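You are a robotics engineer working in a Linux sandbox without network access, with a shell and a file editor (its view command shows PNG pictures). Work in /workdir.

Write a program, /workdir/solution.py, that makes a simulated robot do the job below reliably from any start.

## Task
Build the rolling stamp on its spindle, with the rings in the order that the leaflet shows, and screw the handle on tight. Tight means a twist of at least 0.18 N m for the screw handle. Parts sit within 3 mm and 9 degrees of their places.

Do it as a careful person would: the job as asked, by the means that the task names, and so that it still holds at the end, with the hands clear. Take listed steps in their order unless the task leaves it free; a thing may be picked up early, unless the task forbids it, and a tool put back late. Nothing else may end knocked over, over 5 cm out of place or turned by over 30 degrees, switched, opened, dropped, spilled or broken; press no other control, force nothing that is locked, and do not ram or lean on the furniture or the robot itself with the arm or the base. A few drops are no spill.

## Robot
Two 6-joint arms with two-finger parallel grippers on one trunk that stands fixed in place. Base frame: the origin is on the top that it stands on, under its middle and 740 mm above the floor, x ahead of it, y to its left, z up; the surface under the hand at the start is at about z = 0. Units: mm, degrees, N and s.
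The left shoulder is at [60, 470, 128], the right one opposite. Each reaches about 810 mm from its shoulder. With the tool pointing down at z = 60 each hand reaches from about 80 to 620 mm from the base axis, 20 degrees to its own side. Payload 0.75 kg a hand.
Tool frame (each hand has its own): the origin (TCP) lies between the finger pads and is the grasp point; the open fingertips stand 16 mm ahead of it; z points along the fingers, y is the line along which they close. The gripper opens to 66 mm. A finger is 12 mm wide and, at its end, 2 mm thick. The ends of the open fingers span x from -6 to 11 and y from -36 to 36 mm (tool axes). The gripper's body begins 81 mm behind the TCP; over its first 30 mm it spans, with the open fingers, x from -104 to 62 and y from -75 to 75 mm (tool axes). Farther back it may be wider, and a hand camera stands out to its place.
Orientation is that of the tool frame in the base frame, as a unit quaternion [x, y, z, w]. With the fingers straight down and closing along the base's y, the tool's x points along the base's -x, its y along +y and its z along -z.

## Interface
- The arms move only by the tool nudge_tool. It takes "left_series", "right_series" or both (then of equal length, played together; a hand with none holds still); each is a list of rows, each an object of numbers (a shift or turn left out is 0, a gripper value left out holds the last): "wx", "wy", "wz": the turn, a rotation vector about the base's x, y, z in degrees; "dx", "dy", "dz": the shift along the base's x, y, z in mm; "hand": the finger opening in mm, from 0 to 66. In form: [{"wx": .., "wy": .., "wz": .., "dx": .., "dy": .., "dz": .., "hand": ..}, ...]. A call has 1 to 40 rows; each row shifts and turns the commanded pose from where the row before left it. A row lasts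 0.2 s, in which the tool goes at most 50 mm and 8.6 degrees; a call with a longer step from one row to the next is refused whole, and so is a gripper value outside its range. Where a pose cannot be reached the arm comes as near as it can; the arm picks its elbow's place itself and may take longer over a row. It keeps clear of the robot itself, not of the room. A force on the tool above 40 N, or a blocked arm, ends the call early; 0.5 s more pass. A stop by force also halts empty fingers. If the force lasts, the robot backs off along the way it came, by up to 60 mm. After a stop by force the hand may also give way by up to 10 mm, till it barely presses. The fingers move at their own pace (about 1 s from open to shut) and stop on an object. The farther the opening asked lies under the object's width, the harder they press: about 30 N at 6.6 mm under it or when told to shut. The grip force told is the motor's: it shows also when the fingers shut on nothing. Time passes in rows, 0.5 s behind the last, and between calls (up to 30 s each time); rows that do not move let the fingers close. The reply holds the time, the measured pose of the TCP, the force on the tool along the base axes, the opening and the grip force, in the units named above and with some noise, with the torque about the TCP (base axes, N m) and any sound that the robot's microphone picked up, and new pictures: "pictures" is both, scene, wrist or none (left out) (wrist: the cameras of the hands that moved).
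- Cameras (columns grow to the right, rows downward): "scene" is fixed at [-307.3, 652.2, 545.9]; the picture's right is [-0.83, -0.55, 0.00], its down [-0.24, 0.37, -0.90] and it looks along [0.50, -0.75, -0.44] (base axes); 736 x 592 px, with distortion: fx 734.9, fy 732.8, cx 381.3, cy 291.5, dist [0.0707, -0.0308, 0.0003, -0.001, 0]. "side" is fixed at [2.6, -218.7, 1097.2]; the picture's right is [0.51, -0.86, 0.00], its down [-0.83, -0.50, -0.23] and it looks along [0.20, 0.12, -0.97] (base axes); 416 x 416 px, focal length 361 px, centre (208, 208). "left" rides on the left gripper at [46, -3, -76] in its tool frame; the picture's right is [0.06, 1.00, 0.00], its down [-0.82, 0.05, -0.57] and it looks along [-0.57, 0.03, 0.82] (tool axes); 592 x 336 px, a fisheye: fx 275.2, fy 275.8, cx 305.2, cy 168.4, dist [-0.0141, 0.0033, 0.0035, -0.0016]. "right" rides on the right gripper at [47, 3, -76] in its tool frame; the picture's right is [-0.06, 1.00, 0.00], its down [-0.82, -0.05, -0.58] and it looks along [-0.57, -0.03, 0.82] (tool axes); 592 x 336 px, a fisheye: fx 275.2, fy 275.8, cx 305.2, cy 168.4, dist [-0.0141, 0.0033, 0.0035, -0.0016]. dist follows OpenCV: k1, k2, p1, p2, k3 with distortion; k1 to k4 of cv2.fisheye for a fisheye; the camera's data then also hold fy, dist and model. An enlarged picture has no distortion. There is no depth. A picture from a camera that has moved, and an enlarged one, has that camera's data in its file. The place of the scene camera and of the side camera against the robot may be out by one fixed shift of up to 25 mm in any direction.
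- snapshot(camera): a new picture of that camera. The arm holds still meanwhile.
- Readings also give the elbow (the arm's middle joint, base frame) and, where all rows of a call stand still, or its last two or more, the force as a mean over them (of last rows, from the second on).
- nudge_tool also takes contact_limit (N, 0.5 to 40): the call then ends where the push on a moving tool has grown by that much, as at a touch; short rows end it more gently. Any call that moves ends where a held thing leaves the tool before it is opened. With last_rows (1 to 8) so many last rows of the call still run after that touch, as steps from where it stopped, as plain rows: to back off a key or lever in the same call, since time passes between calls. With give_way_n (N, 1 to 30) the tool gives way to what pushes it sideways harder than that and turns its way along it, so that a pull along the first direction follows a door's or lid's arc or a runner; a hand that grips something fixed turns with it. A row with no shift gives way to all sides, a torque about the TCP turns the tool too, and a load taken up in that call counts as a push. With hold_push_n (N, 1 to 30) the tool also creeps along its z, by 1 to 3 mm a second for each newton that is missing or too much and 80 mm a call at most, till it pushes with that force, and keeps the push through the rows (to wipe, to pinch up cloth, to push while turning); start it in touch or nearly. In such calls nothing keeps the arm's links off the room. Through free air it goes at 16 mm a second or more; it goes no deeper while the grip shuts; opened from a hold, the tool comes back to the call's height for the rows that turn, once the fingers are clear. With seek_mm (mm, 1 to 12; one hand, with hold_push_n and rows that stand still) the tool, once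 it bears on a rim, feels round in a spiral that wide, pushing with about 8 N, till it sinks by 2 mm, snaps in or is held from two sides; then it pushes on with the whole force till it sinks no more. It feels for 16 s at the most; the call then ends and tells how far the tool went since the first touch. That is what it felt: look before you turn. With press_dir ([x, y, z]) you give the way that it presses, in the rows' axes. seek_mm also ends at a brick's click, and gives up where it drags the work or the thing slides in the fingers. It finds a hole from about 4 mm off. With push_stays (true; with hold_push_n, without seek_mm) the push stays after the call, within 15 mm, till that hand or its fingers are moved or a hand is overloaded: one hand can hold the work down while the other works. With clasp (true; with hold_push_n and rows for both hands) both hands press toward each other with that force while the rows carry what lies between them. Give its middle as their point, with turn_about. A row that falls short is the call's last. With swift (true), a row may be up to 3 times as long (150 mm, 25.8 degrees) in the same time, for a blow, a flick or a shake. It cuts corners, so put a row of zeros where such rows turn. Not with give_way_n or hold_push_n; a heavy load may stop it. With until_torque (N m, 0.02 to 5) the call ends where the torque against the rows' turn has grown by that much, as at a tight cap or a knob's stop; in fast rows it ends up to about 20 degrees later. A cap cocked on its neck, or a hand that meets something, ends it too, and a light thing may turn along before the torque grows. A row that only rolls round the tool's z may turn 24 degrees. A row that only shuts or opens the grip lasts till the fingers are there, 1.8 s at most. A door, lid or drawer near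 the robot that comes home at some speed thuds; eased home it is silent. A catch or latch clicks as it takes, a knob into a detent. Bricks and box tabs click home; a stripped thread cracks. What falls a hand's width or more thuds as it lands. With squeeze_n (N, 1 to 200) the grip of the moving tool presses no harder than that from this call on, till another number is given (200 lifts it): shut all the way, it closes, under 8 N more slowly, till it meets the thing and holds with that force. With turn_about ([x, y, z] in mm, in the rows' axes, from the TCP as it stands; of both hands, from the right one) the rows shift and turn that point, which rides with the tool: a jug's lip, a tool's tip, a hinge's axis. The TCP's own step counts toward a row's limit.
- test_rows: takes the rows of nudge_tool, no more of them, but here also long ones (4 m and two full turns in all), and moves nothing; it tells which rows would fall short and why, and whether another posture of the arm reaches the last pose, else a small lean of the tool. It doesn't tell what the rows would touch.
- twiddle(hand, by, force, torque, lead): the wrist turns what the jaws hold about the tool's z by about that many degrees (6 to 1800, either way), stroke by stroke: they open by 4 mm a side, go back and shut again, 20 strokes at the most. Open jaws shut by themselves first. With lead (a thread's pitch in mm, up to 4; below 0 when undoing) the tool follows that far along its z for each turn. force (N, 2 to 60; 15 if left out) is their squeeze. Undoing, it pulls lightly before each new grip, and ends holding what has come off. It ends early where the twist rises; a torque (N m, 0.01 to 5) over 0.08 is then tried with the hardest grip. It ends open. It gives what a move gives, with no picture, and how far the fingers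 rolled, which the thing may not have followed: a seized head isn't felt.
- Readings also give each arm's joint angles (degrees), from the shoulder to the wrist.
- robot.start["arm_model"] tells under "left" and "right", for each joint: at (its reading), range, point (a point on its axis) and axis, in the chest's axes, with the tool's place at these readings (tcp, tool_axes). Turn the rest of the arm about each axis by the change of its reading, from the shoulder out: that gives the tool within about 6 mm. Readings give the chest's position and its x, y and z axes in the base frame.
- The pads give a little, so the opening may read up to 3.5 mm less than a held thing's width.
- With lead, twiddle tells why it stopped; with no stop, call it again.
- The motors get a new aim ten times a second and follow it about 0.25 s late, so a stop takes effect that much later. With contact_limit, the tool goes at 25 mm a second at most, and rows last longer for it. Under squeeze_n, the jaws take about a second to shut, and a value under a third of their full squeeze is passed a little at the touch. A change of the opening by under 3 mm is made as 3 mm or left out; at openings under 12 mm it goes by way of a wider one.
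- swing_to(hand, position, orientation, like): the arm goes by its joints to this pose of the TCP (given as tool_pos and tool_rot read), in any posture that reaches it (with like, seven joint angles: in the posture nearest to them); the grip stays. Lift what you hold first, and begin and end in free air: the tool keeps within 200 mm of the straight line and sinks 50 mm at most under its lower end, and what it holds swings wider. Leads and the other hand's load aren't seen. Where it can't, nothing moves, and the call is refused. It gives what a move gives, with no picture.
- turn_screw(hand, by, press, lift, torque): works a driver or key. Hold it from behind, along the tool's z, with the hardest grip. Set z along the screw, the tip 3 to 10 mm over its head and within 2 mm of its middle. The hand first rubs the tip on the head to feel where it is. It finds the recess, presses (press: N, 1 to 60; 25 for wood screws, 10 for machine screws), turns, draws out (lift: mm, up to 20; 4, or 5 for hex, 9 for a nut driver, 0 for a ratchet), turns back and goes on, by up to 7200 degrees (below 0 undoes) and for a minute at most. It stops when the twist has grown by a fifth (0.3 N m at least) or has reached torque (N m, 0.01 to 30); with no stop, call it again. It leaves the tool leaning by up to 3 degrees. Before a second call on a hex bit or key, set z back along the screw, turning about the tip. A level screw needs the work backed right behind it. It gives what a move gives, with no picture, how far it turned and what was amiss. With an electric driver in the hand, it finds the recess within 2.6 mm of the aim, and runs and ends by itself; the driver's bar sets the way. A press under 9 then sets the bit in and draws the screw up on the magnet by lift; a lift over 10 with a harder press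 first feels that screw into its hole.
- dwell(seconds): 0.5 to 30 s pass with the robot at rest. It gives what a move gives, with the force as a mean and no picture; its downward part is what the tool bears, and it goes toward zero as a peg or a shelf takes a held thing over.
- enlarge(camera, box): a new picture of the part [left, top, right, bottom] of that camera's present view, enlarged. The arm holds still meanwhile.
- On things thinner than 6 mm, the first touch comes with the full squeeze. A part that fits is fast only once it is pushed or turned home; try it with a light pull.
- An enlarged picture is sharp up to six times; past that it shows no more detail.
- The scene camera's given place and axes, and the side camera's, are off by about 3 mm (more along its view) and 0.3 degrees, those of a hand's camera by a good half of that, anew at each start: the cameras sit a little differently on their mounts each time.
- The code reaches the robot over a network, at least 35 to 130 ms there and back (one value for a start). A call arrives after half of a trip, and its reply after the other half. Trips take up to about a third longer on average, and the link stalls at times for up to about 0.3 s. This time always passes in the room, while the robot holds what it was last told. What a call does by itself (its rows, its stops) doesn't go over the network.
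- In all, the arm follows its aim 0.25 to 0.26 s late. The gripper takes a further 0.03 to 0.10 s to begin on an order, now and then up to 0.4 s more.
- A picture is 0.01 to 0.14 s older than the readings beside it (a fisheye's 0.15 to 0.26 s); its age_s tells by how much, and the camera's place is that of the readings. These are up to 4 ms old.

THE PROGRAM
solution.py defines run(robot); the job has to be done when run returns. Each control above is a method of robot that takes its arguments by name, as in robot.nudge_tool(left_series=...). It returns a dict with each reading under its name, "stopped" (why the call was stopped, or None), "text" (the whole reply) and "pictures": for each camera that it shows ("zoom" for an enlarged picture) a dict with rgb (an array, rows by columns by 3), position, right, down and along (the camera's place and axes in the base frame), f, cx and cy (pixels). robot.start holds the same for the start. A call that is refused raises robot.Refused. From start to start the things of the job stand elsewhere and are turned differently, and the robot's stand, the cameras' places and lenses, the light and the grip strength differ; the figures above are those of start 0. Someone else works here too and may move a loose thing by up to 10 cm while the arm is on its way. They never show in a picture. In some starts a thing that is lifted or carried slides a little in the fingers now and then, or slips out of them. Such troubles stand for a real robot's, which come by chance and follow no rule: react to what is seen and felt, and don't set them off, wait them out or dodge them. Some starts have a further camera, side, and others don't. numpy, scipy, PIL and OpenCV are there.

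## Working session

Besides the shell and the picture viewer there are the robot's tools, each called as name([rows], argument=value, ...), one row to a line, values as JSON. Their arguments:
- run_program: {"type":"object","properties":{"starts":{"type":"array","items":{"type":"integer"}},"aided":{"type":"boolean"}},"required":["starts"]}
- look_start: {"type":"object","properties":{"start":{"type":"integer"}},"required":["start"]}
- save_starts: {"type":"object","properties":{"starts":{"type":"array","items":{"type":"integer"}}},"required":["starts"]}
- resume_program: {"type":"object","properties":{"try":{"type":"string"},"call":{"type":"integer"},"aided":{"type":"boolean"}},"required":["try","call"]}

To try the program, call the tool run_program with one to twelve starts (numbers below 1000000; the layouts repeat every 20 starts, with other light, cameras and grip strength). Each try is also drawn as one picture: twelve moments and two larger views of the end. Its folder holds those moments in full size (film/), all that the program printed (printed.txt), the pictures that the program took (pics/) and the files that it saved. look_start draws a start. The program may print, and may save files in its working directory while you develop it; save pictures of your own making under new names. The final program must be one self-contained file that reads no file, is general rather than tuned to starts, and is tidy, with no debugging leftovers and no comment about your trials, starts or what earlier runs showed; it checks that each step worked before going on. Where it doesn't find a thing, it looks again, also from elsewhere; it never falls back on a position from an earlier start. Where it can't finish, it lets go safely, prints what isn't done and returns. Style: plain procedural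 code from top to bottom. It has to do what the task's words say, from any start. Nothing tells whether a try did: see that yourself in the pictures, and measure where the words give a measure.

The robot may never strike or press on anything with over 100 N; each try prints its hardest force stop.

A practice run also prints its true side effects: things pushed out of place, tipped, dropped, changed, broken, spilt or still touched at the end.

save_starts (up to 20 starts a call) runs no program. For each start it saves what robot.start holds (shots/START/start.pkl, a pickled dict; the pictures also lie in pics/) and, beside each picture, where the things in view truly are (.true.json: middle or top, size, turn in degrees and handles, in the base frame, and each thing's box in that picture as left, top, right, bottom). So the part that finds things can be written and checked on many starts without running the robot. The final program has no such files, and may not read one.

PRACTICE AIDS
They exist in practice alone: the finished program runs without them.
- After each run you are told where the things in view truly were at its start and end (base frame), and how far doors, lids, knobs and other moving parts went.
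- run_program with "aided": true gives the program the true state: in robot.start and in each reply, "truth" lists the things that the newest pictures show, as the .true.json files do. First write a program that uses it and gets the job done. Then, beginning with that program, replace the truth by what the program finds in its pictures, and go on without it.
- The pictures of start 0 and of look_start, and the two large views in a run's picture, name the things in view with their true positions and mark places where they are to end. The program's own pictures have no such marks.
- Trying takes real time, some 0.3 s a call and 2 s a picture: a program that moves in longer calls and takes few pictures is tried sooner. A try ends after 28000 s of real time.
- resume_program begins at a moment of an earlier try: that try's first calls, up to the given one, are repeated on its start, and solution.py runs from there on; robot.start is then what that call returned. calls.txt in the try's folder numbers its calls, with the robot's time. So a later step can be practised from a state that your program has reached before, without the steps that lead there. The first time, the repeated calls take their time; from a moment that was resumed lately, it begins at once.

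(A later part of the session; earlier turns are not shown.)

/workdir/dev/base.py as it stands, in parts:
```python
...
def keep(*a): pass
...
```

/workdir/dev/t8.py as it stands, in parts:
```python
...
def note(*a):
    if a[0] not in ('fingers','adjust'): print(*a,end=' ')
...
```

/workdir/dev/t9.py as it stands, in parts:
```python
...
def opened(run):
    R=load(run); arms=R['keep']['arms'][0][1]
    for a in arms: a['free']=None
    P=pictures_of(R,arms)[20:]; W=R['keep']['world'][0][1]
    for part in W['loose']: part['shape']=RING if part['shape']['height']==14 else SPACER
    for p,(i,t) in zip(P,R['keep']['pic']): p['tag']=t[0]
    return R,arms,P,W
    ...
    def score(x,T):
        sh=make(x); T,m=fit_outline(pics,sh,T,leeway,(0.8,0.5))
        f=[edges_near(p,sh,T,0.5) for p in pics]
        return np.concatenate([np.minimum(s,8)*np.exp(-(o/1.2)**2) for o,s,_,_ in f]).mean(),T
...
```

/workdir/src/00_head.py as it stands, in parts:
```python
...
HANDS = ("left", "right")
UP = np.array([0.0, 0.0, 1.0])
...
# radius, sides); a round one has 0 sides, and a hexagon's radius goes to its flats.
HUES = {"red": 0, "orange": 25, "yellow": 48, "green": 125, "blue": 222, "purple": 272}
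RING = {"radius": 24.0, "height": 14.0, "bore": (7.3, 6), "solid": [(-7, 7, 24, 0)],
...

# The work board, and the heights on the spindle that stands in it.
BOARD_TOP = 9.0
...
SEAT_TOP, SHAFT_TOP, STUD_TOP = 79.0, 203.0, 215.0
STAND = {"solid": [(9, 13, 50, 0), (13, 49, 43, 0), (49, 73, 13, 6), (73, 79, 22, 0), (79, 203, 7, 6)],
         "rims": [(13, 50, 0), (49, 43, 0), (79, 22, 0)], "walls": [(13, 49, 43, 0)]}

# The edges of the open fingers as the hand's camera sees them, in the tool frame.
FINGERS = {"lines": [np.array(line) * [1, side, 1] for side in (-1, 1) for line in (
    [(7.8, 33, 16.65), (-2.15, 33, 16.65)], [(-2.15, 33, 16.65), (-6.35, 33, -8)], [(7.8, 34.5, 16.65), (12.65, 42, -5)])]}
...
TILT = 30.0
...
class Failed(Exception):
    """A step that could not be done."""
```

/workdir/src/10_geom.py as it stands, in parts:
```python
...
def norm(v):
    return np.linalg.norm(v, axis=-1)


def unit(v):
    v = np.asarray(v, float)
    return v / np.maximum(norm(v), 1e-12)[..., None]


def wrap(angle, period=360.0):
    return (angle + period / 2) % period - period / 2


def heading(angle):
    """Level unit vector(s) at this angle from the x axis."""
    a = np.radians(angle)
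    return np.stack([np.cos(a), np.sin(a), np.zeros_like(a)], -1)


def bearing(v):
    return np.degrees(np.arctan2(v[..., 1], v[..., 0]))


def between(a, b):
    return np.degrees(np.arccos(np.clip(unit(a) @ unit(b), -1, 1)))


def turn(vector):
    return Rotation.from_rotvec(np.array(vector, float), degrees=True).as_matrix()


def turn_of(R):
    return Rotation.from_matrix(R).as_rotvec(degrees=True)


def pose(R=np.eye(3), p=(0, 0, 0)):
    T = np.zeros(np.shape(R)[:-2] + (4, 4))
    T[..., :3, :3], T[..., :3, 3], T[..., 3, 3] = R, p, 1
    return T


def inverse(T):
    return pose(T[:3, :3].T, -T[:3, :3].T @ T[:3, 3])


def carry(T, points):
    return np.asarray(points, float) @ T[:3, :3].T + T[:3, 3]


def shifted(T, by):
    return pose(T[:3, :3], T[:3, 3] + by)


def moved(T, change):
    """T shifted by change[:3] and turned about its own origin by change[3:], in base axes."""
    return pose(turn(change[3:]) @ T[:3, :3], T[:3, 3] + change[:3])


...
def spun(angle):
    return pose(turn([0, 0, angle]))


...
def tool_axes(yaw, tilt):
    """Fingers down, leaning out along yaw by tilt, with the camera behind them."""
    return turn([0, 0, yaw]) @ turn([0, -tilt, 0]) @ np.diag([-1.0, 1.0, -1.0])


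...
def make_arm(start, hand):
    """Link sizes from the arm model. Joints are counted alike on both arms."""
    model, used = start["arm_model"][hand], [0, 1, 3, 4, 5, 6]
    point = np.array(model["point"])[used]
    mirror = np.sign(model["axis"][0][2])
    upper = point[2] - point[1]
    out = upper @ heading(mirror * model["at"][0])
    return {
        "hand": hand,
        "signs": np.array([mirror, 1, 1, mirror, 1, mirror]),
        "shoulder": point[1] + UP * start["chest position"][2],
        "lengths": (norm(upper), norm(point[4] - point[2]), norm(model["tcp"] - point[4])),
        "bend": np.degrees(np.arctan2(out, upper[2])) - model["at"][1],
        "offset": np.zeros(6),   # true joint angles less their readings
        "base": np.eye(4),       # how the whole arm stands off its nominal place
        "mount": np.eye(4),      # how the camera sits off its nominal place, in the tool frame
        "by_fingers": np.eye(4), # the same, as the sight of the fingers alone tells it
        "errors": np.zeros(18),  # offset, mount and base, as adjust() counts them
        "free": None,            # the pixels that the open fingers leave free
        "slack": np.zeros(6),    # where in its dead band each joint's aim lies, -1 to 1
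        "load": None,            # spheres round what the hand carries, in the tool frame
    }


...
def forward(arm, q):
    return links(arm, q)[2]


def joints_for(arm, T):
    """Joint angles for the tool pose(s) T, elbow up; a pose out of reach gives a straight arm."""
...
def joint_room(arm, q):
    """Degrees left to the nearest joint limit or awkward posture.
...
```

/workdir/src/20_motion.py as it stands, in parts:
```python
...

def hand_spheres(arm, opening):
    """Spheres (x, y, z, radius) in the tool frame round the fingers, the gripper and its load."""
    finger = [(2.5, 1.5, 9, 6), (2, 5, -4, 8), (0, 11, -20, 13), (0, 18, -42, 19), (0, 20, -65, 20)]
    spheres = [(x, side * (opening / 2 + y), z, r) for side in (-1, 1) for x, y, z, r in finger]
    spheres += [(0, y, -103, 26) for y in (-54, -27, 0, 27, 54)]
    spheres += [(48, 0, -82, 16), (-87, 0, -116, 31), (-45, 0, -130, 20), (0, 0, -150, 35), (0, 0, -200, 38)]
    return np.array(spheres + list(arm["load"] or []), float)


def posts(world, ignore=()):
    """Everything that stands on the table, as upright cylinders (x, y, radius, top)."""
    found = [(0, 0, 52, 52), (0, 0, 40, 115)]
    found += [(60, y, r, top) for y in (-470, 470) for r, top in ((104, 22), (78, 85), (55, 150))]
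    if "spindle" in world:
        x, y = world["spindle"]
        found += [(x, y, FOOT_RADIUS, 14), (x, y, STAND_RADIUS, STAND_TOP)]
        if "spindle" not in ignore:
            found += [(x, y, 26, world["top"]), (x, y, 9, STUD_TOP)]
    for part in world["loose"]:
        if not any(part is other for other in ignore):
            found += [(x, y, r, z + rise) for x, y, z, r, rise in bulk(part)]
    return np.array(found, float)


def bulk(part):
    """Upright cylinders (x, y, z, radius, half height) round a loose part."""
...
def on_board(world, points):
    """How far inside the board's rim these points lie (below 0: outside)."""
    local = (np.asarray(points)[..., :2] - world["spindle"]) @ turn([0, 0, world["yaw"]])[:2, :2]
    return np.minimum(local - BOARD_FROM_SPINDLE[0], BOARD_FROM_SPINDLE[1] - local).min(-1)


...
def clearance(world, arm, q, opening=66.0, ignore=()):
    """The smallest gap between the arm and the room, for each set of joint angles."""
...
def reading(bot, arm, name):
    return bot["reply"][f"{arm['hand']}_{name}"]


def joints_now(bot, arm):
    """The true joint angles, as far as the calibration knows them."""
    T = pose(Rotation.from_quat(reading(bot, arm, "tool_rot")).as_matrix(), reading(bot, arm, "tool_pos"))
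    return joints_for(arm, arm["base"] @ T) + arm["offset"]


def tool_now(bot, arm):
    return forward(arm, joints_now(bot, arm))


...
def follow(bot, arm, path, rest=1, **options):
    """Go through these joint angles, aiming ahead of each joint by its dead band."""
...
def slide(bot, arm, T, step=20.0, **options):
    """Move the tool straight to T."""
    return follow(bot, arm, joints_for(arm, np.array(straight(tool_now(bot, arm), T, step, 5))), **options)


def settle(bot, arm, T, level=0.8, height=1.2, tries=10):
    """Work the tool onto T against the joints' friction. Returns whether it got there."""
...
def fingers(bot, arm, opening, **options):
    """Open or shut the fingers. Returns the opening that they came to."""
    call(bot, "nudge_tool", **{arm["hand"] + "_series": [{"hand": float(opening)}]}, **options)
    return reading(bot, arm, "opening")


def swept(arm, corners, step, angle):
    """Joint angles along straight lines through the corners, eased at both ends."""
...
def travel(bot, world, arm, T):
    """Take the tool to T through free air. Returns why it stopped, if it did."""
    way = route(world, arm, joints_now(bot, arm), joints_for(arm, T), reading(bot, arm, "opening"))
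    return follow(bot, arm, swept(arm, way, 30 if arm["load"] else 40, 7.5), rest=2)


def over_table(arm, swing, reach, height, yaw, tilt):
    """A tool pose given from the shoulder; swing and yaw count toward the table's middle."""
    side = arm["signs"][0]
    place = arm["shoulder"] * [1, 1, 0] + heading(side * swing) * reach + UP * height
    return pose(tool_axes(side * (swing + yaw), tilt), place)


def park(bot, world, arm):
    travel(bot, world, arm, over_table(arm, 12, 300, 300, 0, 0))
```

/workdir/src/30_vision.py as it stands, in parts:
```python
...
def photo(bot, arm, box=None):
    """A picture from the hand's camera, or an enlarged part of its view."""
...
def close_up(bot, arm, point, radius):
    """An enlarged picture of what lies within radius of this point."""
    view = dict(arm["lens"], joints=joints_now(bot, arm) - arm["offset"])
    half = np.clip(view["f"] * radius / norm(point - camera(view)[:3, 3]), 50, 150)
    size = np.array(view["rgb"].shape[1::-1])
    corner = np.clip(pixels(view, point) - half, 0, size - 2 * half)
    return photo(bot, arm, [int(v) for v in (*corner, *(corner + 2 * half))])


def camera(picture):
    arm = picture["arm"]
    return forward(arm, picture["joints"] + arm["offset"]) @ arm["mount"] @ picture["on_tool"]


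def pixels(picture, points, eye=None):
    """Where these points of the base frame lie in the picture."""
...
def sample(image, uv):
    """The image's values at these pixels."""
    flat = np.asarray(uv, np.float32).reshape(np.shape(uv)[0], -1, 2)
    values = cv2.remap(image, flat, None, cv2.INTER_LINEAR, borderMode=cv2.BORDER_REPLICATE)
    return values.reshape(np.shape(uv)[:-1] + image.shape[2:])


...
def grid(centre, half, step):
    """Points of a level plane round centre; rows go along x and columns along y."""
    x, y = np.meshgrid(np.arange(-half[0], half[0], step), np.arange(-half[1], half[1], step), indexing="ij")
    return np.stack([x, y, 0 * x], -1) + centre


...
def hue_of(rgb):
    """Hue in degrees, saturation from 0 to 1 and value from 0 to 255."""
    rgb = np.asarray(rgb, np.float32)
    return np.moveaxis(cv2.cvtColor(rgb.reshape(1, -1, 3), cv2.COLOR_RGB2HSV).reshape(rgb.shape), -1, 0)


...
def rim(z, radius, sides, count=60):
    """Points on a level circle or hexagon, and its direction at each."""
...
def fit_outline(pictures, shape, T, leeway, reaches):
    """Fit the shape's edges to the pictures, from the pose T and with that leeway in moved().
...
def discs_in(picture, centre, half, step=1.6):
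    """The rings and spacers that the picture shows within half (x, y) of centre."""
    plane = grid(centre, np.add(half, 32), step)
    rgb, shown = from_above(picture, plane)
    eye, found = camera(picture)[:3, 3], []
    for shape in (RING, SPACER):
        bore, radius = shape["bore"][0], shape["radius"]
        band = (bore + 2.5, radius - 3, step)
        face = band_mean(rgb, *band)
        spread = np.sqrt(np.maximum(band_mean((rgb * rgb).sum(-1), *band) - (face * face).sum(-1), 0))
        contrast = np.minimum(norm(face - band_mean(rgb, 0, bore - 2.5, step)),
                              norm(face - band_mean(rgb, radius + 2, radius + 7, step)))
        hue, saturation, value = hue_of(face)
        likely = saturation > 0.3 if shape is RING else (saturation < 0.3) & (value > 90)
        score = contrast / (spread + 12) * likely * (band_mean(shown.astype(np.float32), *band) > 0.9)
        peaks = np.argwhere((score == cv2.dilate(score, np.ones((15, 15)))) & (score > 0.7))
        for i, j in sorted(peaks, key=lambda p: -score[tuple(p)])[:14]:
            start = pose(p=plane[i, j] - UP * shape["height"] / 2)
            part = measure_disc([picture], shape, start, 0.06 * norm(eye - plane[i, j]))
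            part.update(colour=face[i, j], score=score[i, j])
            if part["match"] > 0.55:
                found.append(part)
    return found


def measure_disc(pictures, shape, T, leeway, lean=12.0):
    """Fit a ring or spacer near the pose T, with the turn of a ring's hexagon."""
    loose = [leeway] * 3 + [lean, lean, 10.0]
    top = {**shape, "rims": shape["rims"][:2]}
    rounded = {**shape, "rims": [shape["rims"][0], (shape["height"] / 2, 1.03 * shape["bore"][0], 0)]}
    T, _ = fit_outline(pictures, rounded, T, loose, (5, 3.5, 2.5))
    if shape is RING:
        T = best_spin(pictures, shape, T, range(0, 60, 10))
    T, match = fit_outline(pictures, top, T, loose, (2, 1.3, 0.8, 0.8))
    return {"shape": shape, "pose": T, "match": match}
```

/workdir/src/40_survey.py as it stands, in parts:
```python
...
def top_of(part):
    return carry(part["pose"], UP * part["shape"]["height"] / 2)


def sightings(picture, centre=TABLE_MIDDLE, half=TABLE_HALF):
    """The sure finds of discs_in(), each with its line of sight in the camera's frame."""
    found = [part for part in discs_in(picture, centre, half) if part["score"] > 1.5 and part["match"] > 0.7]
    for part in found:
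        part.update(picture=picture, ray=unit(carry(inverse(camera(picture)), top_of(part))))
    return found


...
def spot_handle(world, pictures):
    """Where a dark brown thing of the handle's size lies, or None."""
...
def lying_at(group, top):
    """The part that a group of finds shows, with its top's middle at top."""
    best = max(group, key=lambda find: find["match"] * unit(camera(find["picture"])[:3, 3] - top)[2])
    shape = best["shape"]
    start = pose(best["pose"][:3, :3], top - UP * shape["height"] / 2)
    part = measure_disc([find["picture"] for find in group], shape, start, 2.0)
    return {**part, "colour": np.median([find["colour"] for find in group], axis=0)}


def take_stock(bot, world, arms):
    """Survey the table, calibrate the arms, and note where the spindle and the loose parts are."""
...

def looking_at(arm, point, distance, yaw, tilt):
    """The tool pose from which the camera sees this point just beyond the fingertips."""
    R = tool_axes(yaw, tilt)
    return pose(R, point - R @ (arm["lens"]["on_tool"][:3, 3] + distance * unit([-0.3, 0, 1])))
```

View /workdir/v/a.jpg

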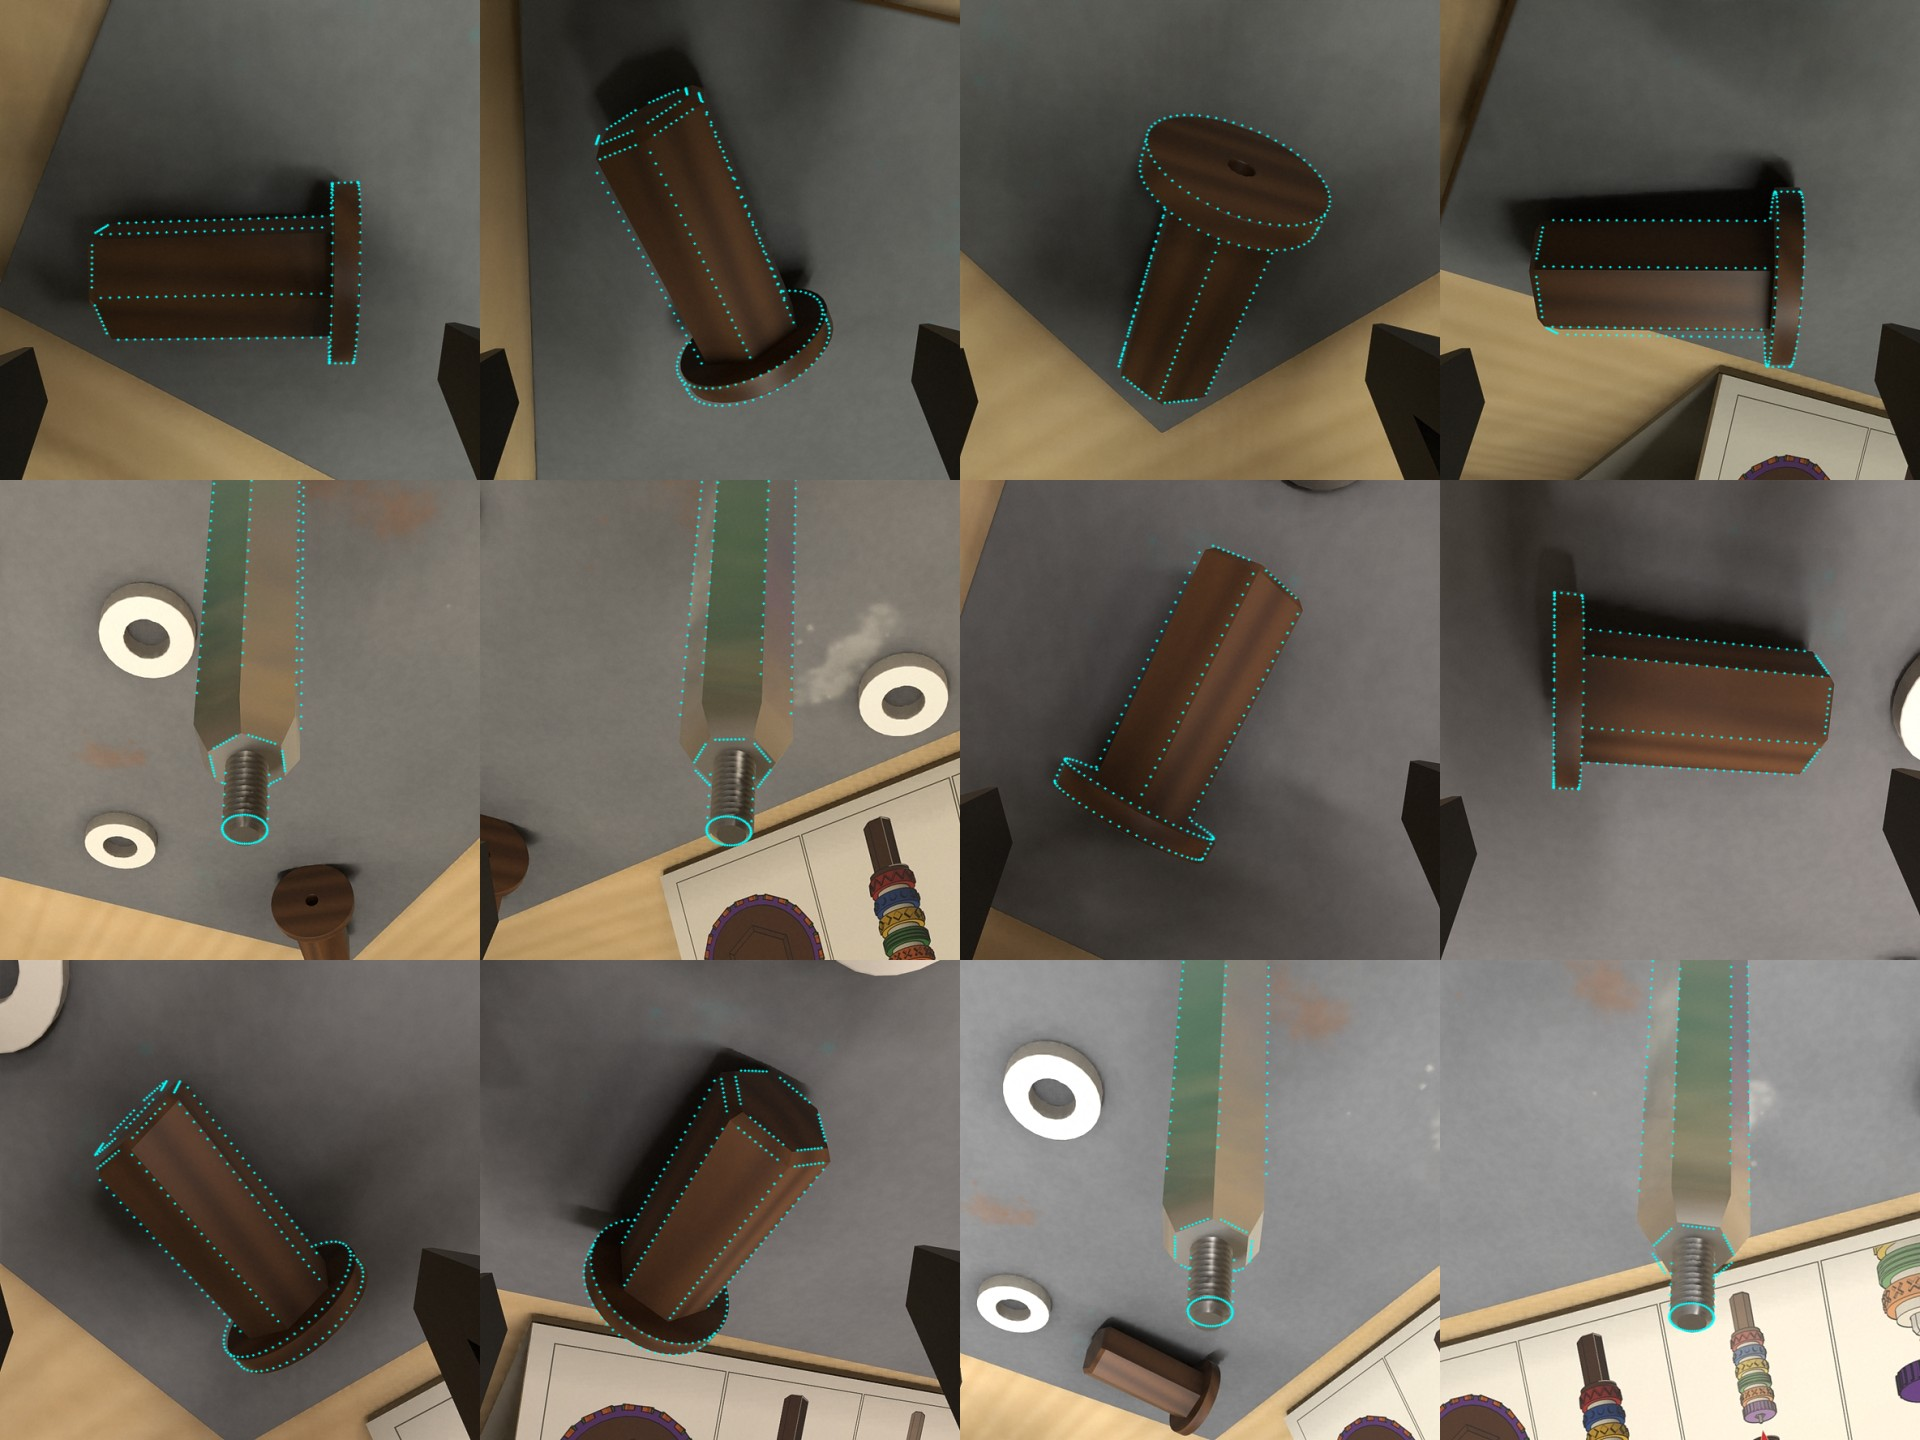

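```bash
cd /workdir; python3 - <<'EOF'
s=open('src/00_head.py').read()
a=s.index('HUES = {'); b=s.index('# The work board')
s=s[:a]+'''HUES = {"red": 2, "orange": 26, "yellow": 48, "green": 122, "blue": 221, "purple": 274}
RING = {"radius": 24.0, "height": 14.0, "width": 50.0, "bore": (7.45, 6), "solid": [(-7, 7, 24, 0)],
        "rims": [(7, 24, 0), (7, 7.45, 6)]}
SPACER = {"radius": 18.0, "height": 8.0, "width": 35.0, "bore": (8.7, 0), "solid": [(-4, 4, 18, 0)],
          "rims": [(4, 18, 0), (4, 8.7, 0), (-4, 18, 0), (-4, 8.7, 0)]}
HANDLE = {"radius": 22.0, "height": 66.0, "width": 26.0, "solid": [(-33, -27, 22, 0), (-27, 33, 13, 6)],
          "rims": [(-33, 22, 0), (-27, 22, 0), (31, 13, 6)], "walls": [(-33, -27, 22, 0), (-27, 31, 13, 6)]}

'''+s[b:]
s=s.replace('''         "rims": [(13, 50, 0), (49, 43, 0), (79, 22, 0)], "walls": [(13, 49, 43, 0)]}
''','''         "rims": [(13, 50, 0), (49, 43, 0), (79, 22, 0)], "walls": [(13, 49, 43, 0)]}
TIP = {"solid": [(-130, -20, 7, 6), (-20, -12, 5, 6), (-12, -1, 3, 0)],   # the shaft, from the stud's top
       "rims": [(-12, 5.1, 6), (-0.9, 3, 0)], "walls": [(-70, -20, 7, 6), (-12, -1, 3, 0)]}
''')
open('src/00_head.py','w').write(s)

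s=open('src/20_motion.py').read()
s=s.replace('''        if "spindle" not in ignore:
            found += [(x, y, 26, world["top"]), (x, y, 9, STUD_TOP)]
''','''        found += [(x, y, 26, world["top"])] * ("stack" not in ignore) + [(x, y, 9, STUD_TOP)] * ("shaft" not in ignore)
''')
s=s.replace('''    return np.array(spheres + list(arm["load"] or []), float)
''','''    if arm["held"] and "held" not in ignore:
        spheres += [(*place[:4],) for place in bulk(arm["held"])]
    return np.array(spheres, float)
''').replace('def hand_spheres(arm, opening):','def hand_spheres(arm, opening, ignore):').replace('hand_spheres(arm, opening)\n','hand_spheres(arm, opening, ignore)\n')
s=s.replace('30 if arm["load"] else 40','30 if arm["held"] else 40')
s=s.replace('''    """Take the tool to T through free air. Returns why it stopped, if it did."""''','''    """Take the tool to T through free air."""''')
s=s.replace('''    return follow(bot, arm, swept(arm, way, 30 if arm["held"] else 40, 7.5), rest=2)
''','''    stopped = follow(bot, arm, swept(arm, way, 30 if arm["held"] else 40, 7.5), rest=2)
    if stopped:
        raise Failed(f"the {arm['hand']} arm was stopped on its way: {stopped}")
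''')
s=s.replace('''def park(bot, world, arm):
    travel(bot, world, arm, over_table(arm, 12, 300, 300, 0, 0))
''','''def park(bot, world, arm):
    T = over_table(arm, 12, 300, 300, 0, 0)
    if np.abs(joints_now(bot, arm) - joints_for(arm, T)).max() > 6:
        travel(bot, world, arm, T)


def make_way(bot, world, arm):
    """Park the other arm."""
    park(bot, world, bot["arms"][arm["hand"] == "left"])


def strain(world, arm, poses, opening=66.0, ignore=(), margin=4.0):
    """How awkward each of these tool poses is: 0 is at ease, inf is not possible."""
    q = joints_for(arm, poses)
    room = joint_room(arm, q)
    cost = np.full(room.shape, np.inf)
    if (room > 2).any():
        gap = clearance(world, arm, q[room > 2], opening, ignore)
        cost[room > 2] = np.where(gap > margin, np.maximum(margin + 14 - gap, 0) ** 2 / 6, np.inf)
    return cost + np.maximum(25 - room, 0) ** 2 / 20 + np.abs(q[..., 3]) / 12
''')
s=s.replace('''        if not any(part is other for other in ignore):''','''        if not any(part is other for other in ignore):''')
open('src/20_motion.py','w').write(s)

s=open('src/10_geom.py').read()
s=s.replace('''        "load": None,            # spheres round what the hand carries, in the tool frame''','''        "held": None,            # the part in the hand, with its pose in the tool frame''')
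s=s.replace('''def inverse(T):
    return pose(T[:3, :3].T, -T[:3, :3].T @ T[:3, 3])
''','''def inverse(T):
    return np.linalg.inv(T)
''')
s=s.replace("return pose(T[:3, :3], T[:3, 3] + by)","return pose(T[..., :3, :3], T[..., :3, 3] + by)")
open('src/10_geom.py','w').write(s)

s=open('src/30_vision.py').read()
s=s.replace('''    corner = np.clip(pixels(view, point) - half, 0, size - 2 * half)
''','''    corner = np.clip(pixels(view, point) - half, 0, size - 2 * half)
''')
s=s.replace('''    return {"shape": shape, "pose": T, "match": match}
''','''    return {"shape": shape, "pose": T, "match": match}


def name_of(shape, colour):
    if shape is SPACER:
        return "spacer"
    return min(HUES, key=lambda name: abs(wrap(hue_of(colour)[0] - HUES[name])))
''')
s=s.replace('part.update(colour=face[i, j], score=score[i, j])','part.update(name=name_of(shape, face[i, j]), colour=face[i, j], score=score[i, j])')
open('src/30_vision.py','w').write(s)

s=open('src/40_survey.py').read()
s=s.replace('''    return {**part, "colour": np.median([find["colour"] for find in group], axis=0)}''','''    return {**part, "name": name_of(shape, np.median([find["colour"] for find in group], axis=0))}''')
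a=s.index('def looking_at')
s=s[:a]+'''def look_at(bot, world, point, distance, tilts, arms, avoid=None):
    """Bring a camera to where it sees the point just beyond the fingertips. Returns that arm.

    With avoid, a direction, it looks from another side than that.
    """
    R = np.array([tool_axes(yaw, tilt) for yaw in range(0, 360, 15) for tilt in tilts])
    if avoid is not None:
        R = R[R[:, :2, 1] @ unit(avoid[:2]) < 0.8]
    options = []
    for arm, extra in itertools.product(arms, (0, 40, 90, 150)):
        poses = pose(R, point - R @ (arm["lens"]["on_tool"][:3, 3] + (distance + extra) * unit([-0.3, 0, 1])))
        cost = strain(world, arm, poses, margin=16) + extra / 3
        options.append((cost.min(), arm, poses[cost.argmin()]))
    cost, arm, T = min(options, key=lambda option: option[0])
    if cost == np.inf:
        raise Failed("no camera can be brought to look there")
    make_way(bot, world, arm)
    travel(bot, world, arm, T)
    return arm


# ---------------------------------------------------------------- the leaflet

def order_in(picture, world):
    """The rings' order, lowest first, in the leaflet's drawing of the finished stamp, or None.

    That is the one place where all six colours stand at full strength in a close, even column.
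    """
    hue, saturation, value = hue_of(cv2.GaussianBlur(picture["rgb"] / paper_in(picture) * 200, (0, 0), 0.8))
    nearest = np.argmin([np.abs(wrap(hue - h)) for h in HUES.values()], axis=0)
    masks = [(nearest == k) & (np.abs(wrap(hue - h)) < 25) & (saturation > (0.62 if h < 60 else 0.42)) & (value > 35)
             for k, h in enumerate(HUES.values())]
    middle = leaflet_middle(world)
    rise = unit(heading(world["yaw"]) * 0.5 + UP * 0.87)
    up = np.diff(pixels(picture, np.array([middle, middle + rise])), axis=0)[0]
    span = 45 * norm(up)
    density = np.min([cv2.GaussianBlur(mask.astype(np.float32), (0, 0), span / 2.5) for mask in masks], axis=0)
    centre = np.array(np.unravel_index(density.argmax(), density.shape))[::-1]
    spots = [np.argwhere(mask)[:, ::-1] for mask in masks]
    spots = [points[norm(points - centre) < span] for points in spots]
    if min(len(points) for points in spots) < 20:
        return None
    spots = np.array([np.median(points, axis=0) for points in spots])
    axis = np.linalg.svd(spots - spots.mean(0))[2][0]
    heights = (spots - spots.mean(0)) @ axis * np.sign(axis @ up)
    steps, aside = np.diff(np.sort(heights)), (spots - spots.mean(0)) @ (axis[::-1] * [1, -1])
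    note("leaflet", steps / norm(up), aside / norm(up), axis @ unit(up))  #DBG
    if abs(axis @ unit(up)) < 0.8 or np.abs(steps / steps.mean() - 1).max() > 0.45 or np.abs(aside).max() > 0.7 * steps.mean():
        return None
    return [list(HUES)[k] for k in np.argsort(heights)]


def paper_in(picture):
    """The colour of the brightest large part of the picture."""
    colours = picture["rgb"][::4, ::4].reshape(-1, 3)
    low, high = np.percentile(colours.min(1), [75, 95])
    return np.median(colours[(colours.min(1) >= low) & (colours.min(1) <= high)], axis=0)


def leaflet_middle(world, aside=0.0):
    """A point of the leaflet's lower row, which leans behind the board."""
    return np.r_[world["spindle"], 65] + turn([0, 0, world["yaw"]]) @ [260, aside, 0]


def read_leaflet(bot, world):
    """The rings' order, once two pictures of the leaflet agree on it."""
    read = []
    for aside, distance in ((-100, 330), (-50, 290), (-150, 290), (0, 330), (-100, 250), (80, 330), (-200, 330)):
        point = leaflet_middle(world, aside)
        arm = look_at(bot, world, point, distance, (35, 45), bot["arms"], facing=world["yaw"])
        order = order_in(close_up(bot, arm, point, 130), world)
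        if order and order in read:
            return order
        read.append(order)
    raise Failed("the leaflet could not be read")


'''
s=s.replace('''def look_at(bot, world, point, distance, tilts, arms, avoid=None):
    """Bring a camera to where it sees the point just beyond the fingertips. Returns that arm.

    With avoid, a direction, it looks from another side than that.
    """
    R = np.array([tool_axes(yaw, tilt) for yaw in range(0, 360, 15) for tilt in tilts])
    if avoid is not None:
        R = R[R[:, :2, 1] @ unit(avoid[:2]) < 0.8]
''','''def look_at(bot, world, point, distance, tilts, arms, yaws=range(0, 360, 15)):
    """Bring a camera to where it sees the point just beyond the fingertips. Returns that arm."""
    R = np.array([tool_axes(yaw, tilt) for yaw in yaws for tilt in tilts])
''').replace('facing=world["yaw"])','world["yaw"] + np.arange(-40, 41, 10))')
open('src/40_survey.py','w').write(s)
EOF
cat > src/50_discs.py <<'EOF'
# ---------------------------------------------------------------- taking and putting down

def floor_under(world, points, margin=0.0):
    return BOARD_TOP * (on_board(world, points) > -margin)


def tips(poses, width, opening):
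    """The fingertips' corners, from shut on this width to open, for each tool pose."""
    corners = [(x, side * y, 16.65) for x in (-2.2, 2.8, 7.8) for side in (-1, 1) for y in (width / 2, opening / 2 + 3)]
    return np.einsum("nij,sj->nsi", poses[:, :3, :3], corners) + poses[:, None, :3, 3]


def opening_for(shape):
    return min(66.0, shape["width"] + 18)


def forget(world, part):
    world["loose"] = [other for other in world["loose"] if other is not part]


def refresh(world, picture, centre, half):
    """Note rings and spacers that the picture shows in new places."""
    for find in sightings(picture, centre, half):
        place = find["pose"][:3, 3]
        known = any(part["name"] == find["name"] and norm(np.cross(part["pose"][:3, 3] - place, camera(picture)[:3, :3] @ find["ray"])) < 12
                    for part in world["loose"])
        if not known and find["score"] > 2.2 and find["match"] > 0.8 and norm(place[:2] - world["spindle"]) > 55 and -12 < place[2] < 45:
            note("new place", find["name"], place, find["score"], find["match"])  #DBG
            if find["name"] != "spacer":
                world["loose"] = [part for part in world["loose"] if part["name"] != find["name"]]
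            world["loose"].append({key: find[key] for key in ("name", "shape", "pose")})


def take(bot, world, arm, part, grip):
    """From just above it, go down to the grip, shut the fingers on the part and lift it."""
    slide(bot, arm, shifted(grip, UP * 16))
    settle(bot, arm, shifted(grip, UP * 16), level=1.5, height=3)
    if slide(bot, arm, shifted(grip, UP * 1.5), step=5, contact_limit=22) or not settle(bot, arm, grip, level=1.3, height=0.8):
        miss = tool_now(bot, arm)[:3, 3] - grip[:3, 3]
        if norm(miss[:2]) > 2.5 or abs(miss[2]) > 1.8:
            raise Failed(f"the fingers did not get down to the {part['name']}")
    tool = tool_now(bot, arm)
    opening = fingers(bot, arm, 0)
    note("shut", part["name"], opening, tool_now(bot, arm)[:3, 3] - tool[:3, 3])  #DBG
    if not -4.5 < opening - part["shape"]["width"] < 5:
        fingers(bot, arm, opening_for(part["shape"]))
        raise Failed(f"the fingers missed the {part['name']}")
    forget(world, part)
    held = inverse(tool) @ part["pose"]
    arm["held"] = {**part, "pose": shifted(held, [0, -held[1, 3], 0])}
    if slide(bot, arm, shifted(tool, UP * 45), step=12) or not holding(bot, arm):
        raise Failed(f"the {part['name']} slipped out")


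def holding(bot, arm):
    return arm["held"] is not None and reading(bot, arm, "opening") > arm["held"]["shape"]["width"] - 6


def free_spots(world):
    """Points on the board with room round them, and how much room each has."""
    spots = grid(np.r_[world["spindle"], BOARD_TOP], (330, 330), 22).reshape(-1, 3)
    things = posts(world)
    room = np.minimum((norm(spots[:, None, :2] - things[:, :2]) - things[:, 2]).min(1), on_board(world, spots) + 10)
    enough = room > min(55, room.max() - 5)
    return spots[enough], room[enough]


def resting_cost(world, arm, held, rests):
    """How awkward it is to put the held part down in each of these poses."""
    tools, opening = rests @ inverse(held["pose"]), opening_for(held["shape"])
    cost = strain(world, arm, tools, opening, ("held", "floor"))
    cost[tips(tools, opening, opening)[..., 2].min(1) < BOARD_TOP - 1] = np.inf
    return cost + strain(world, arm, shifted(tools, UP * 45), opening, ("held",))


def put_down(bot, world, arm, rest):
    """Lower the held part onto the board in the pose rest, let go and draw back. Returns the part."""
    tool = rest @ inverse(arm["held"]["pose"])
    travel(bot, world, arm, shifted(tool, UP * 45))
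    slide(bot, arm, shifted(tool, UP * 8), step=12)
    if not holding(bot, arm):
        raise Failed(f"the {arm['held']['name']} slipped out")
    if not slide(bot, arm, shifted(tool, UP * 1.5), step=4, contact_limit=16):
        settle(bot, arm, shifted(tool, UP * 0.8), level=3, height=0.7, tries=3)
    part = {**arm["held"], "pose": tool_now(bot, arm) @ arm["held"]["pose"]}
    fingers(bot, arm, min(66, part["shape"]["width"] + 30))
    arm["held"] = None
    world["loose"].append(part)
    now = tool_now(bot, arm)
    slide(bot, arm, shifted(now, unit(UP - now[:3, 2]) * 60), step=15)
    return part


# ---------------------------------------------------------------- rings and spacers

def fingertip_grips(world, part, R):
    """With the tool axes R (many), the poses that take a ring or spacer by the fingertips,
    and how far the fingertips then reach below its top."""
    shape, centre = part["shape"], part["pose"][:3, 3]
    poses = pose(R, centre - R @ [4.7, 0, 13.5])
    corners = tips(poses, shape["width"], opening_for(shape))
    underside = centre[2] - shape["height"] / 2
    error = underside - floor_under(world, centre)
    floor = floor_under(world, corners, 2.5) + (error if abs(error) < 2.5 else 0)
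    poses[:, 2, 3] += np.maximum(floor + 2.3 - corners[..., 2], underside + 2.3 - corners[..., 2]).max(1)
    return poses, underside + shape["height"] - tips(poses, shape["width"], shape["width"])[..., 2].min(1)


def on_spindle(world, spins, height):
    return pose(np.array([turn([0, 0, spin]) for spin in spins]), np.r_[world["spindle"], height])


def threading_cost(world, arm, shape, held):
    """For parts held in these poses (many): the ways to turn them on the spindle, and how awkward each is."""
    spins = world["yaw"] + np.arange(0, 360, 60 if shape is RING else 20)
    low = max(world["top"] + shape["height"] / 2, STUD_TOP - 70)
    return spins, sum(strain(world, arm, on_spindle(world, spins, height) @ inverse(held)[:, None], shape["width"] + 14,
                             ("held", "stack", "shaft")) for height in (STUD_TOP + 45, low))


def plan_grips(world, arm, part, R):
    """The grips with the tool axes R (many), and what each costs, counting the way onto the spindle."""
    shape, normal = part["shape"], part["pose"][:3, 2]
    grips, reach = fingertip_grips(world, part, R)
    cost = strain(world, arm, grips, opening_for(shape), (part, "floor"), margin=2.5)
    cost += strain(world, arm, shifted(grips, UP * 38), opening_for(shape)) / 2
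    cost += np.where(reach > 3.2, 8 * np.maximum(5.5 - reach, 0), np.inf) + 150 * np.maximum(np.abs(R[:, :, 1] @ normal) - 0.06, 0)
    cost += np.abs(np.degrees(np.arccos(np.clip(-R[:, :, 2] @ normal, -1, 1))) - TILT) * 0.6
    cost[np.abs(R[:, :, 1] @ normal) > 0.26] = np.inf
    if np.isfinite(cost).any():
        held = inverse(grips[np.isfinite(cost)]) @ part["pose"]
        cost[np.isfinite(cost)] += np.minimum(threading_cost(world, arm, shape, held)[1].min(1), 150)
    return grips, cost


def best_grip(world, arms, part):
    """The cheapest grip on a ring or spacer: its cost, the arm and the tool's pose."""
    R = np.array([tool_axes(yaw, tilt) for yaw in np.arange(0, 360, 7.5) for tilt in (0, 15, 30, 40, 50)])
    plans = [(arm, *plan_grips(world, arm, part, R)) for arm in arms]
    return min(((cost.min(), arm, grips[cost.argmin()]) for arm, grips, cost in plans), key=lambda plan: plan[0])


def measure_close(bot, arm, part):
    """Measure a lying ring or spacer in an enlarged picture. Returns whether it is there."""
    picture = close_up(bot, arm, top_of(part), part["shape"]["radius"] + 22)
    found = measure_disc([picture], part["shape"], part["pose"], 4.0)
    if found["match"] < 0.75:
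        others = [find for find in discs_in(picture, top_of(part), (20, 20)) if find["name"] == part["name"]]
        found = max(others + [found], key=lambda find: find["match"])
    note("close", part["name"], "%.2f" % found["match"], found["pose"][:3, 3] - part["pose"][:3, 3], found["pose"][2, 3], between(found["pose"][:3, 2], UP))  #DBG
    keep("fit", (part["shape"], found["pose"]))  #DBG
    face = carry(found["pose"], rim(part["shape"]["height"] / 2, part["shape"]["radius"] - 5, 0)[0])
    colour = np.median(sample(picture["rgb"], pixels(picture, face)), axis=0)
    if found["match"] < 0.6 or name_of(part["shape"], colour) != part["name"]:
        return False
    part["pose"] = found["pose"]
    return True


def pick_disc(bot, world, name):
    """Find a ring or spacer of this name and take it up. Returns the arm that holds it."""
    for _ in range(6):
        plans = [(*best_grip(world, bot["arms"], part), part) for part in world["loose"] if part["name"] == name]
        if not plans:
            raise Failed(f"no {name} in sight")
        cost, arm, grip, part = min(plans, key=lambda plan: plan[0])
        note("plan", name, arm["hand"], "%.0f" % cost, part["pose"][:3, 3], joints_for(arm, grip))  #DBG
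        if cost == np.inf:
            raise Failed(f"no way to grip the {name}")
        make_way(bot, world, arm)
        fingers(bot, arm, 66)
        travel(bot, world, arm, shifted(grip, UP * 38))
        refresh(world, photo(bot, arm), top_of(part), (130, 130))
        if not any(part is other for other in world["loose"]):
            continue
        if not measure_close(bot, arm, part):
            forget(world, part)
            look_round(bot, world, top_of(part), [arm])
            continue
        grips, costs = plan_grips(world, arm, part, grip[None, :3, :3])
        if costs[0] < cost + 20:
            fingers(bot, arm, opening_for(part["shape"]))
            take(bot, world, arm, part, grips[0])
            return arm
    raise Failed(f"the {name} could not be taken up")


def look_round(bot, world, point, arms):
    """Look from higher up, and from two sides, at what lies round a point."""
    yaws = np.arange(0, 360, 15)
    for _ in range(2):
        arm = look_at(bot, world, point, 300, (-15, 0), arms, yaws)
        refresh(world, photo(bot, arm), point, (200, 200))
        yaws = yaws[np.abs(wrap(yaws + 90 - bearing(tool_now(bot, arm)[:3, 1]))) > 50]


def measure_held(bot, arm, picture):
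    """Measure how the ring or spacer sits in the fingers. Returns whether that worked."""
    shape = arm["held"]["shape"]
    tool = forward(arm, picture["joints"] + arm["offset"])
    best = {"match": 0}
    for shift, lean in itertools.product(((0, 0, 0), (0, 0, 4), (4, 0, 0), (-4, 0, 0), (0, 0, -4)), (0, 15, -15)):
        found = measure_disc([picture], shape, tool @ moved(arm["held"]["pose"], np.r_[shift, 0, lean, 0]), 3.0)
        found["pose"], _ = fit_outline([picture], shape, found["pose"], [2, 2, 2, 5, 5, 5], (0.8, 0.5))
        best = max(best, found, key=lambda find: find["match"])
        if best["match"] > 0.8:
            break
    held = inverse(tool) @ best["pose"]
    note("held", "%.2f" % best["match"], held[:3, 3] - arm["held"]["pose"][:3, 3], turn_of(held[:3, :3] @ arm["held"]["pose"][:3, :3].T))  #DBG
    keep("fit", (shape, best["pose"]))  #DBG
    if best["match"] > 0.55:
        arm["held"]["pose"] = held
    return best["match"] > 0.55


def measure_tip(world, picture):
    """The pose of the stud's top with the shaft's hexagon, as this picture shows it."""
    expected = pose(turn([0, 0, world["yaw"]]), np.r_[world["spindle"], STUD_TOP])
    shape = {**TIP, "walls": [(max(-70, world["top"] + 12 - STUD_TOP), -20, 7, 6), TIP["walls"][1]]} if world["top"] < 178 else {**TIP, "walls": TIP["walls"][1:]}
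    fits = [fit_outline([picture], shape, shifted(expected, heading(angle) * off), [2.5, 2.5, 0.5, 0.5, 0.5, 2.5], (2, 1.5, 1, 0.6, 0.5))
            for off, angle in [(0, 0.0)] + [(2.5, float(angle)) for angle in range(0, 360, 60)]]
    T, match = max(fits, key=lambda fit: fit[1] - 0.02 * norm(fit[0][:3, 3] - expected[:3, 3]))
    note("tip", "%.2f" % match, T[:3, 3] - expected[:3, 3], turn_of(T[:3, :3] @ expected[:3, :3].T))  #DBG
    keep("fit", (shape, T))  #DBG
    return T if match > 0.4 else expected


def hover(bot, world, arm):
    """Hold the part over the spindle and measure both. Returns the part's place on the stud's top."""
    shape = arm["held"]["shape"]
    for _ in range(4):
        spins, cost = threading_cost(world, arm, shape, arm["held"]["pose"][None])
        if cost.min() == np.inf:
            raise Failed(f"the {arm['held']['name']} sits badly in the fingers")
        spin = spins[cost.argmin()]
        travel(bot, world, arm, on_spindle(world, [spin], STUD_TOP + 45)[0] @ inverse(arm["held"]["pose"]))
        picture = close_up(bot, arm, np.r_[world["spindle"], STUD_TOP + 22], 52)
        if not holding(bot, arm) or not measure_held(bot, arm, picture):
            raise Failed(f"the {arm['held']['name']} is not seen in the fingers")
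        now = tool_now(bot, arm) @ arm["held"]["pose"]
        tip = measure_tip(world, picture)
        yaw = bearing(now[:3, 0])
        if shape is RING:
            yaw += wrap(bearing(tip[:3, 0]) - yaw, 60)
        place = pose(turn([0, 0, yaw]), tip[:3, 3] + UP * shape["height"] / 2)
        if norm(turn_of(place[:3, :3] @ now[:3, :3].T)) < 8:
            return place
    raise Failed(f"the {arm['held']['name']} does not keep still in the fingers")


def thread(bot, world, arm):
    """Pass the held ring or spacer down the shaft, let it go and draw the hand back."""
    shape, name = arm["held"]["shape"], arm["held"]["name"]
    drop = STUD_TOP - world["top"]
    for wiggle in (0, 0, 5, -5):
        top = hover(bot, world, arm) @ spun(wiggle) @ inverse(arm["held"]["pose"])
        depths = np.linspace(0, drop - 1.5, 24)
        q = joints_for(arm, shifted(np.tile(top, (24, 1, 1)), -UP * depths[:, None]))
        fine = (clearance(world, arm, q, shape["width"], ("held", "stack")) > 1) & (joint_room(arm, q) > 0)
        deepest = depths[max(np.cumprod(fine).sum() - 1, 0)]
        slide(bot, arm, shifted(top, UP * 6), step=12)
        settle(bot, arm, shifted(top, UP * 4), level=0.8, height=2)
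        stopped = slide(bot, arm, shifted(top, -UP * 9), step=4, contact_limit=20)
        if not stopped:
            settle(bot, arm, shifted(top, -UP * 9), level=1.0, height=2, tries=3)
            stopped = slide(bot, arm, shifted(top, -UP * deepest), step=5, contact_limit=22)
        now = tool_now(bot, arm)
        depth = top[2, 3] - now[2, 3]
        note("down", name, "%.1f of %.1f (%.1f)" % (depth, deepest, drop), (now[:3, 3] - top[:3, 3])[:2], reading(bot, arm, "wrist_force"), reading(bot, arm, "opening"))  #DBG
        if depth > min(32, deepest - 3.5) or not holding(bot, arm):
            break
        slide(bot, arm, shifted(now, UP * (depth + 30)), step=8)
    else:
        raise Failed(f"the {name} does not go onto the shaft")
    fingers(bot, arm, min(66, shape["width"] + 24))
    arm["held"] = None
    draw_back(bot, world, arm)


def draw_back(bot, world, arm):
    """Take the open fingers from round the spindle."""
    now = tool_now(bot, arm)
    back = unit(-now[:3, 2] + np.cross(now[:3, 1], UP) * np.sign(now[:3, 0] @ np.cross(now[:3, 1], UP)) * 0.4)
    for distance in (70, 100, 130, 160):
        T = shifted(now, back * distance)
        if clearance(world, arm, joints_for(arm, T), reading(bot, arm, "opening"))[0] > 16:
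            break
    slide(bot, arm, T, step=15, rest=2)


def seated(bot, world, arm, name, shape, base):
    """Whether a picture shows this ring or spacer lying on the spindle with its underside at base."""
    expected = on_spindle(world, [world["yaw"]], base + shape["height"] / 2)[0]
    picture = close_up(bot, arm, expected[:3, 3], 50)
    top = {**shape, "rims": shape["rims"][:1]}
    T, match = fit_outline([picture], top, expected, [1.5, 1.5, 1.5, 2, 2, 0.1], (3, 2, 1.2, 0.8, 0.6))
    face = carry(T, rim(shape["height"] / 2, shape["radius"] - 2.5, 0)[0])
    colour = np.median(sample(picture["rgb"], pixels(picture, face)), axis=0)
    right = hue_of(colour)[1] < 0.35 if shape is SPACER else hue_of(colour)[1] > 0.3 and name_of(shape, colour) == name
    note("seated", name, "%.2f" % match, T[:3, 3] - expected[:3, 3], between(T[:3, 2], UP), hue_of(colour))  #DBG
    keep("fit", (top, T))  #DBG
    return right and match > 0.5 and abs(T[2, 3] - expected[2, 3]) < 3


EOF
cat > dev/s3.py <<'EOF'
def run(robot):
    arms=[make_arm(robot.start,h) for h in HANDS]
    bot={"robot":robot,"reply":robot.start,"arms":arms}
    world={"loose":[],"top":SEAT_TOP}
    P=take_stock(bot,world,arms); h=spot_handle(world,P)
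    keep('arms',[{k:v for k,v in a.items() if k not in ('free','lens')} for a in arms]); keep('world',pickle.loads(pickle.dumps(world))); keep('handle',h)
    world['loose'].append({'name':'handle','shape':HANDLE,'pose':pose(p=h+UP*10)})
    order=read_leaflet(bot,world); note(order)
    for name in [n for r in order for n in (r,'spacer')][:-1]:
        arm=pick_disc(bot,world,name); shape=arm['held']['shape']
        thread(bot,world,arm)
        ok=seated(bot,world,arm,name,shape,world['top']); world['top']+=shape['height']
    for arm in arms: park(bot,world,arm)
EOF
./build.sh dev/s3.py; cat > dev/t10.py <<'EOF'
exec(open('/workdir/dev/t9.py').read().split("def tune")[0])
import time
for k in (42,46):
    R,arms,P,W=opened(f'runs/012_start{k}')
    for p in P:
        if p['tag']=='leaflet': print(order_in(p,W))
    for a in arms: a['held']=None
    for part in W['loose']:
        part['name']='x'; t=time.time(); c,a,g=best_grip(W,arms,part); print(part['pose'][:3,3],a['hand'],round(c),joints_for(a,g),g[2,3].round(1),round(time.time()-t,2))
print(arms[0]['lengths'],arms[0]['bend'])
EOF
python3 dev/t10.py
```

```text
1294 solution.py
None
NoneTraceback (most recent call last):
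  File "/workdir/dev/t10.py", line 9, in <module>
    part['name']='x'; t=time.time(); c,a,g=best_grip(W,arms,part); print(part['pose'][:3,3],a['hand'],round(c),joints_for(a,g),g[2,3].round(1),round(time.time()-t,2))
                                           ~~~~~~~~~^^^^^^^^^^^^^
  File "/workdir/src/50_discs.py", line 139, in best_grip
    plans = [(arm, *plan_grips(world, arm, part, R)) for arm in arms]
                    ~~~~~~~~~~^^^^^^^^^^^^^^^^^^^^^
  File "/workdir/src/50_discs.py", line 132, in plan_grips
    cost[np.isfinite(cost)] += np.minimum(threading_cost(world, arm, shape, held)[1].min(1), 150)
                                          ~~~~~~~~~~~~~~^^^^^^^^^^^^^^^^^^^^^^^^^
  File "/workdir/src/50_discs.py", line 117, in threading_cost
    return spins, sum(strain(world, arm, on_spindle(world, spins, height) @ inverse(held)[:, None], shape["width"] + 14,
                  ~~~^^^^^^^^^^^^^^^^^^^^^^^^^^^^^^^^^^^^^^^^^^^^^^^^^^^^^^^^^^^^^^^^^^^^^^^^^^^^^^^^^^^^^^^^^^^^^^^^^^^
                             ("held", "stack", "shaft")) for height in (STUD_TOP + 45, low))
                             ^^^^^^^^^^^^^^^^^^^^^^^^^^^^^^^^^^^^^^^^^^^^^^^^^^^^^^^^^^^^^^^
  File "/workdir/src/50_discs.py", line 117, in <genexpr>
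    return spins, sum(strain(world, arm, on_spindle(world, spins, height) @ inverse(held)[:, None], shape["width"] + 14,
                      ~~~~~~^^^^^^^^^^^^^^^^^^^^^^^^^^^^^^^^^^^^^^^^^^^^^^^^^^^^^^^^^^^^^^^^^^^^^^^^^^^^^^^^^^^^^^^^^^^^
                             ("held", "stack", "shaft")) for height in (STUD_TOP + 45, low))
                             ^^^^^^^^^^^^^^^^^^^^^^^^^^^
  File "/workdir/src/20_motion.py", line 228, in strain
    q = joints_for(arm, poses)
  File "/workdir/src/10_geom.py", line 139, in joints_for
    F = Rotation.from_euler("ZY", np.stack([swing, lean + at_elbow], -1), degrees=True).as_matrix()
        ~~~~~~~~~~~~~~~~~~~^^^^^^^^^^^^^^^^^^^^^^^^^^^^^^^^^^^^^^^^^^^^^^^^^^^^^^^^^^^^
  File "scipy/spatial/transform/_rotation.pyx", line 1428, in scipy.spatial.transform._rotation.Rotation.from_euler
  File "scipy/spatial/transform/_rotation.pyx", line 541, in scipy.spatial.transform._rotation._format_angles
ValueError: Expected `angles` to be at most 2-dimensional with width equal to number of axes specified, got (38, 18, 2) for shape
```

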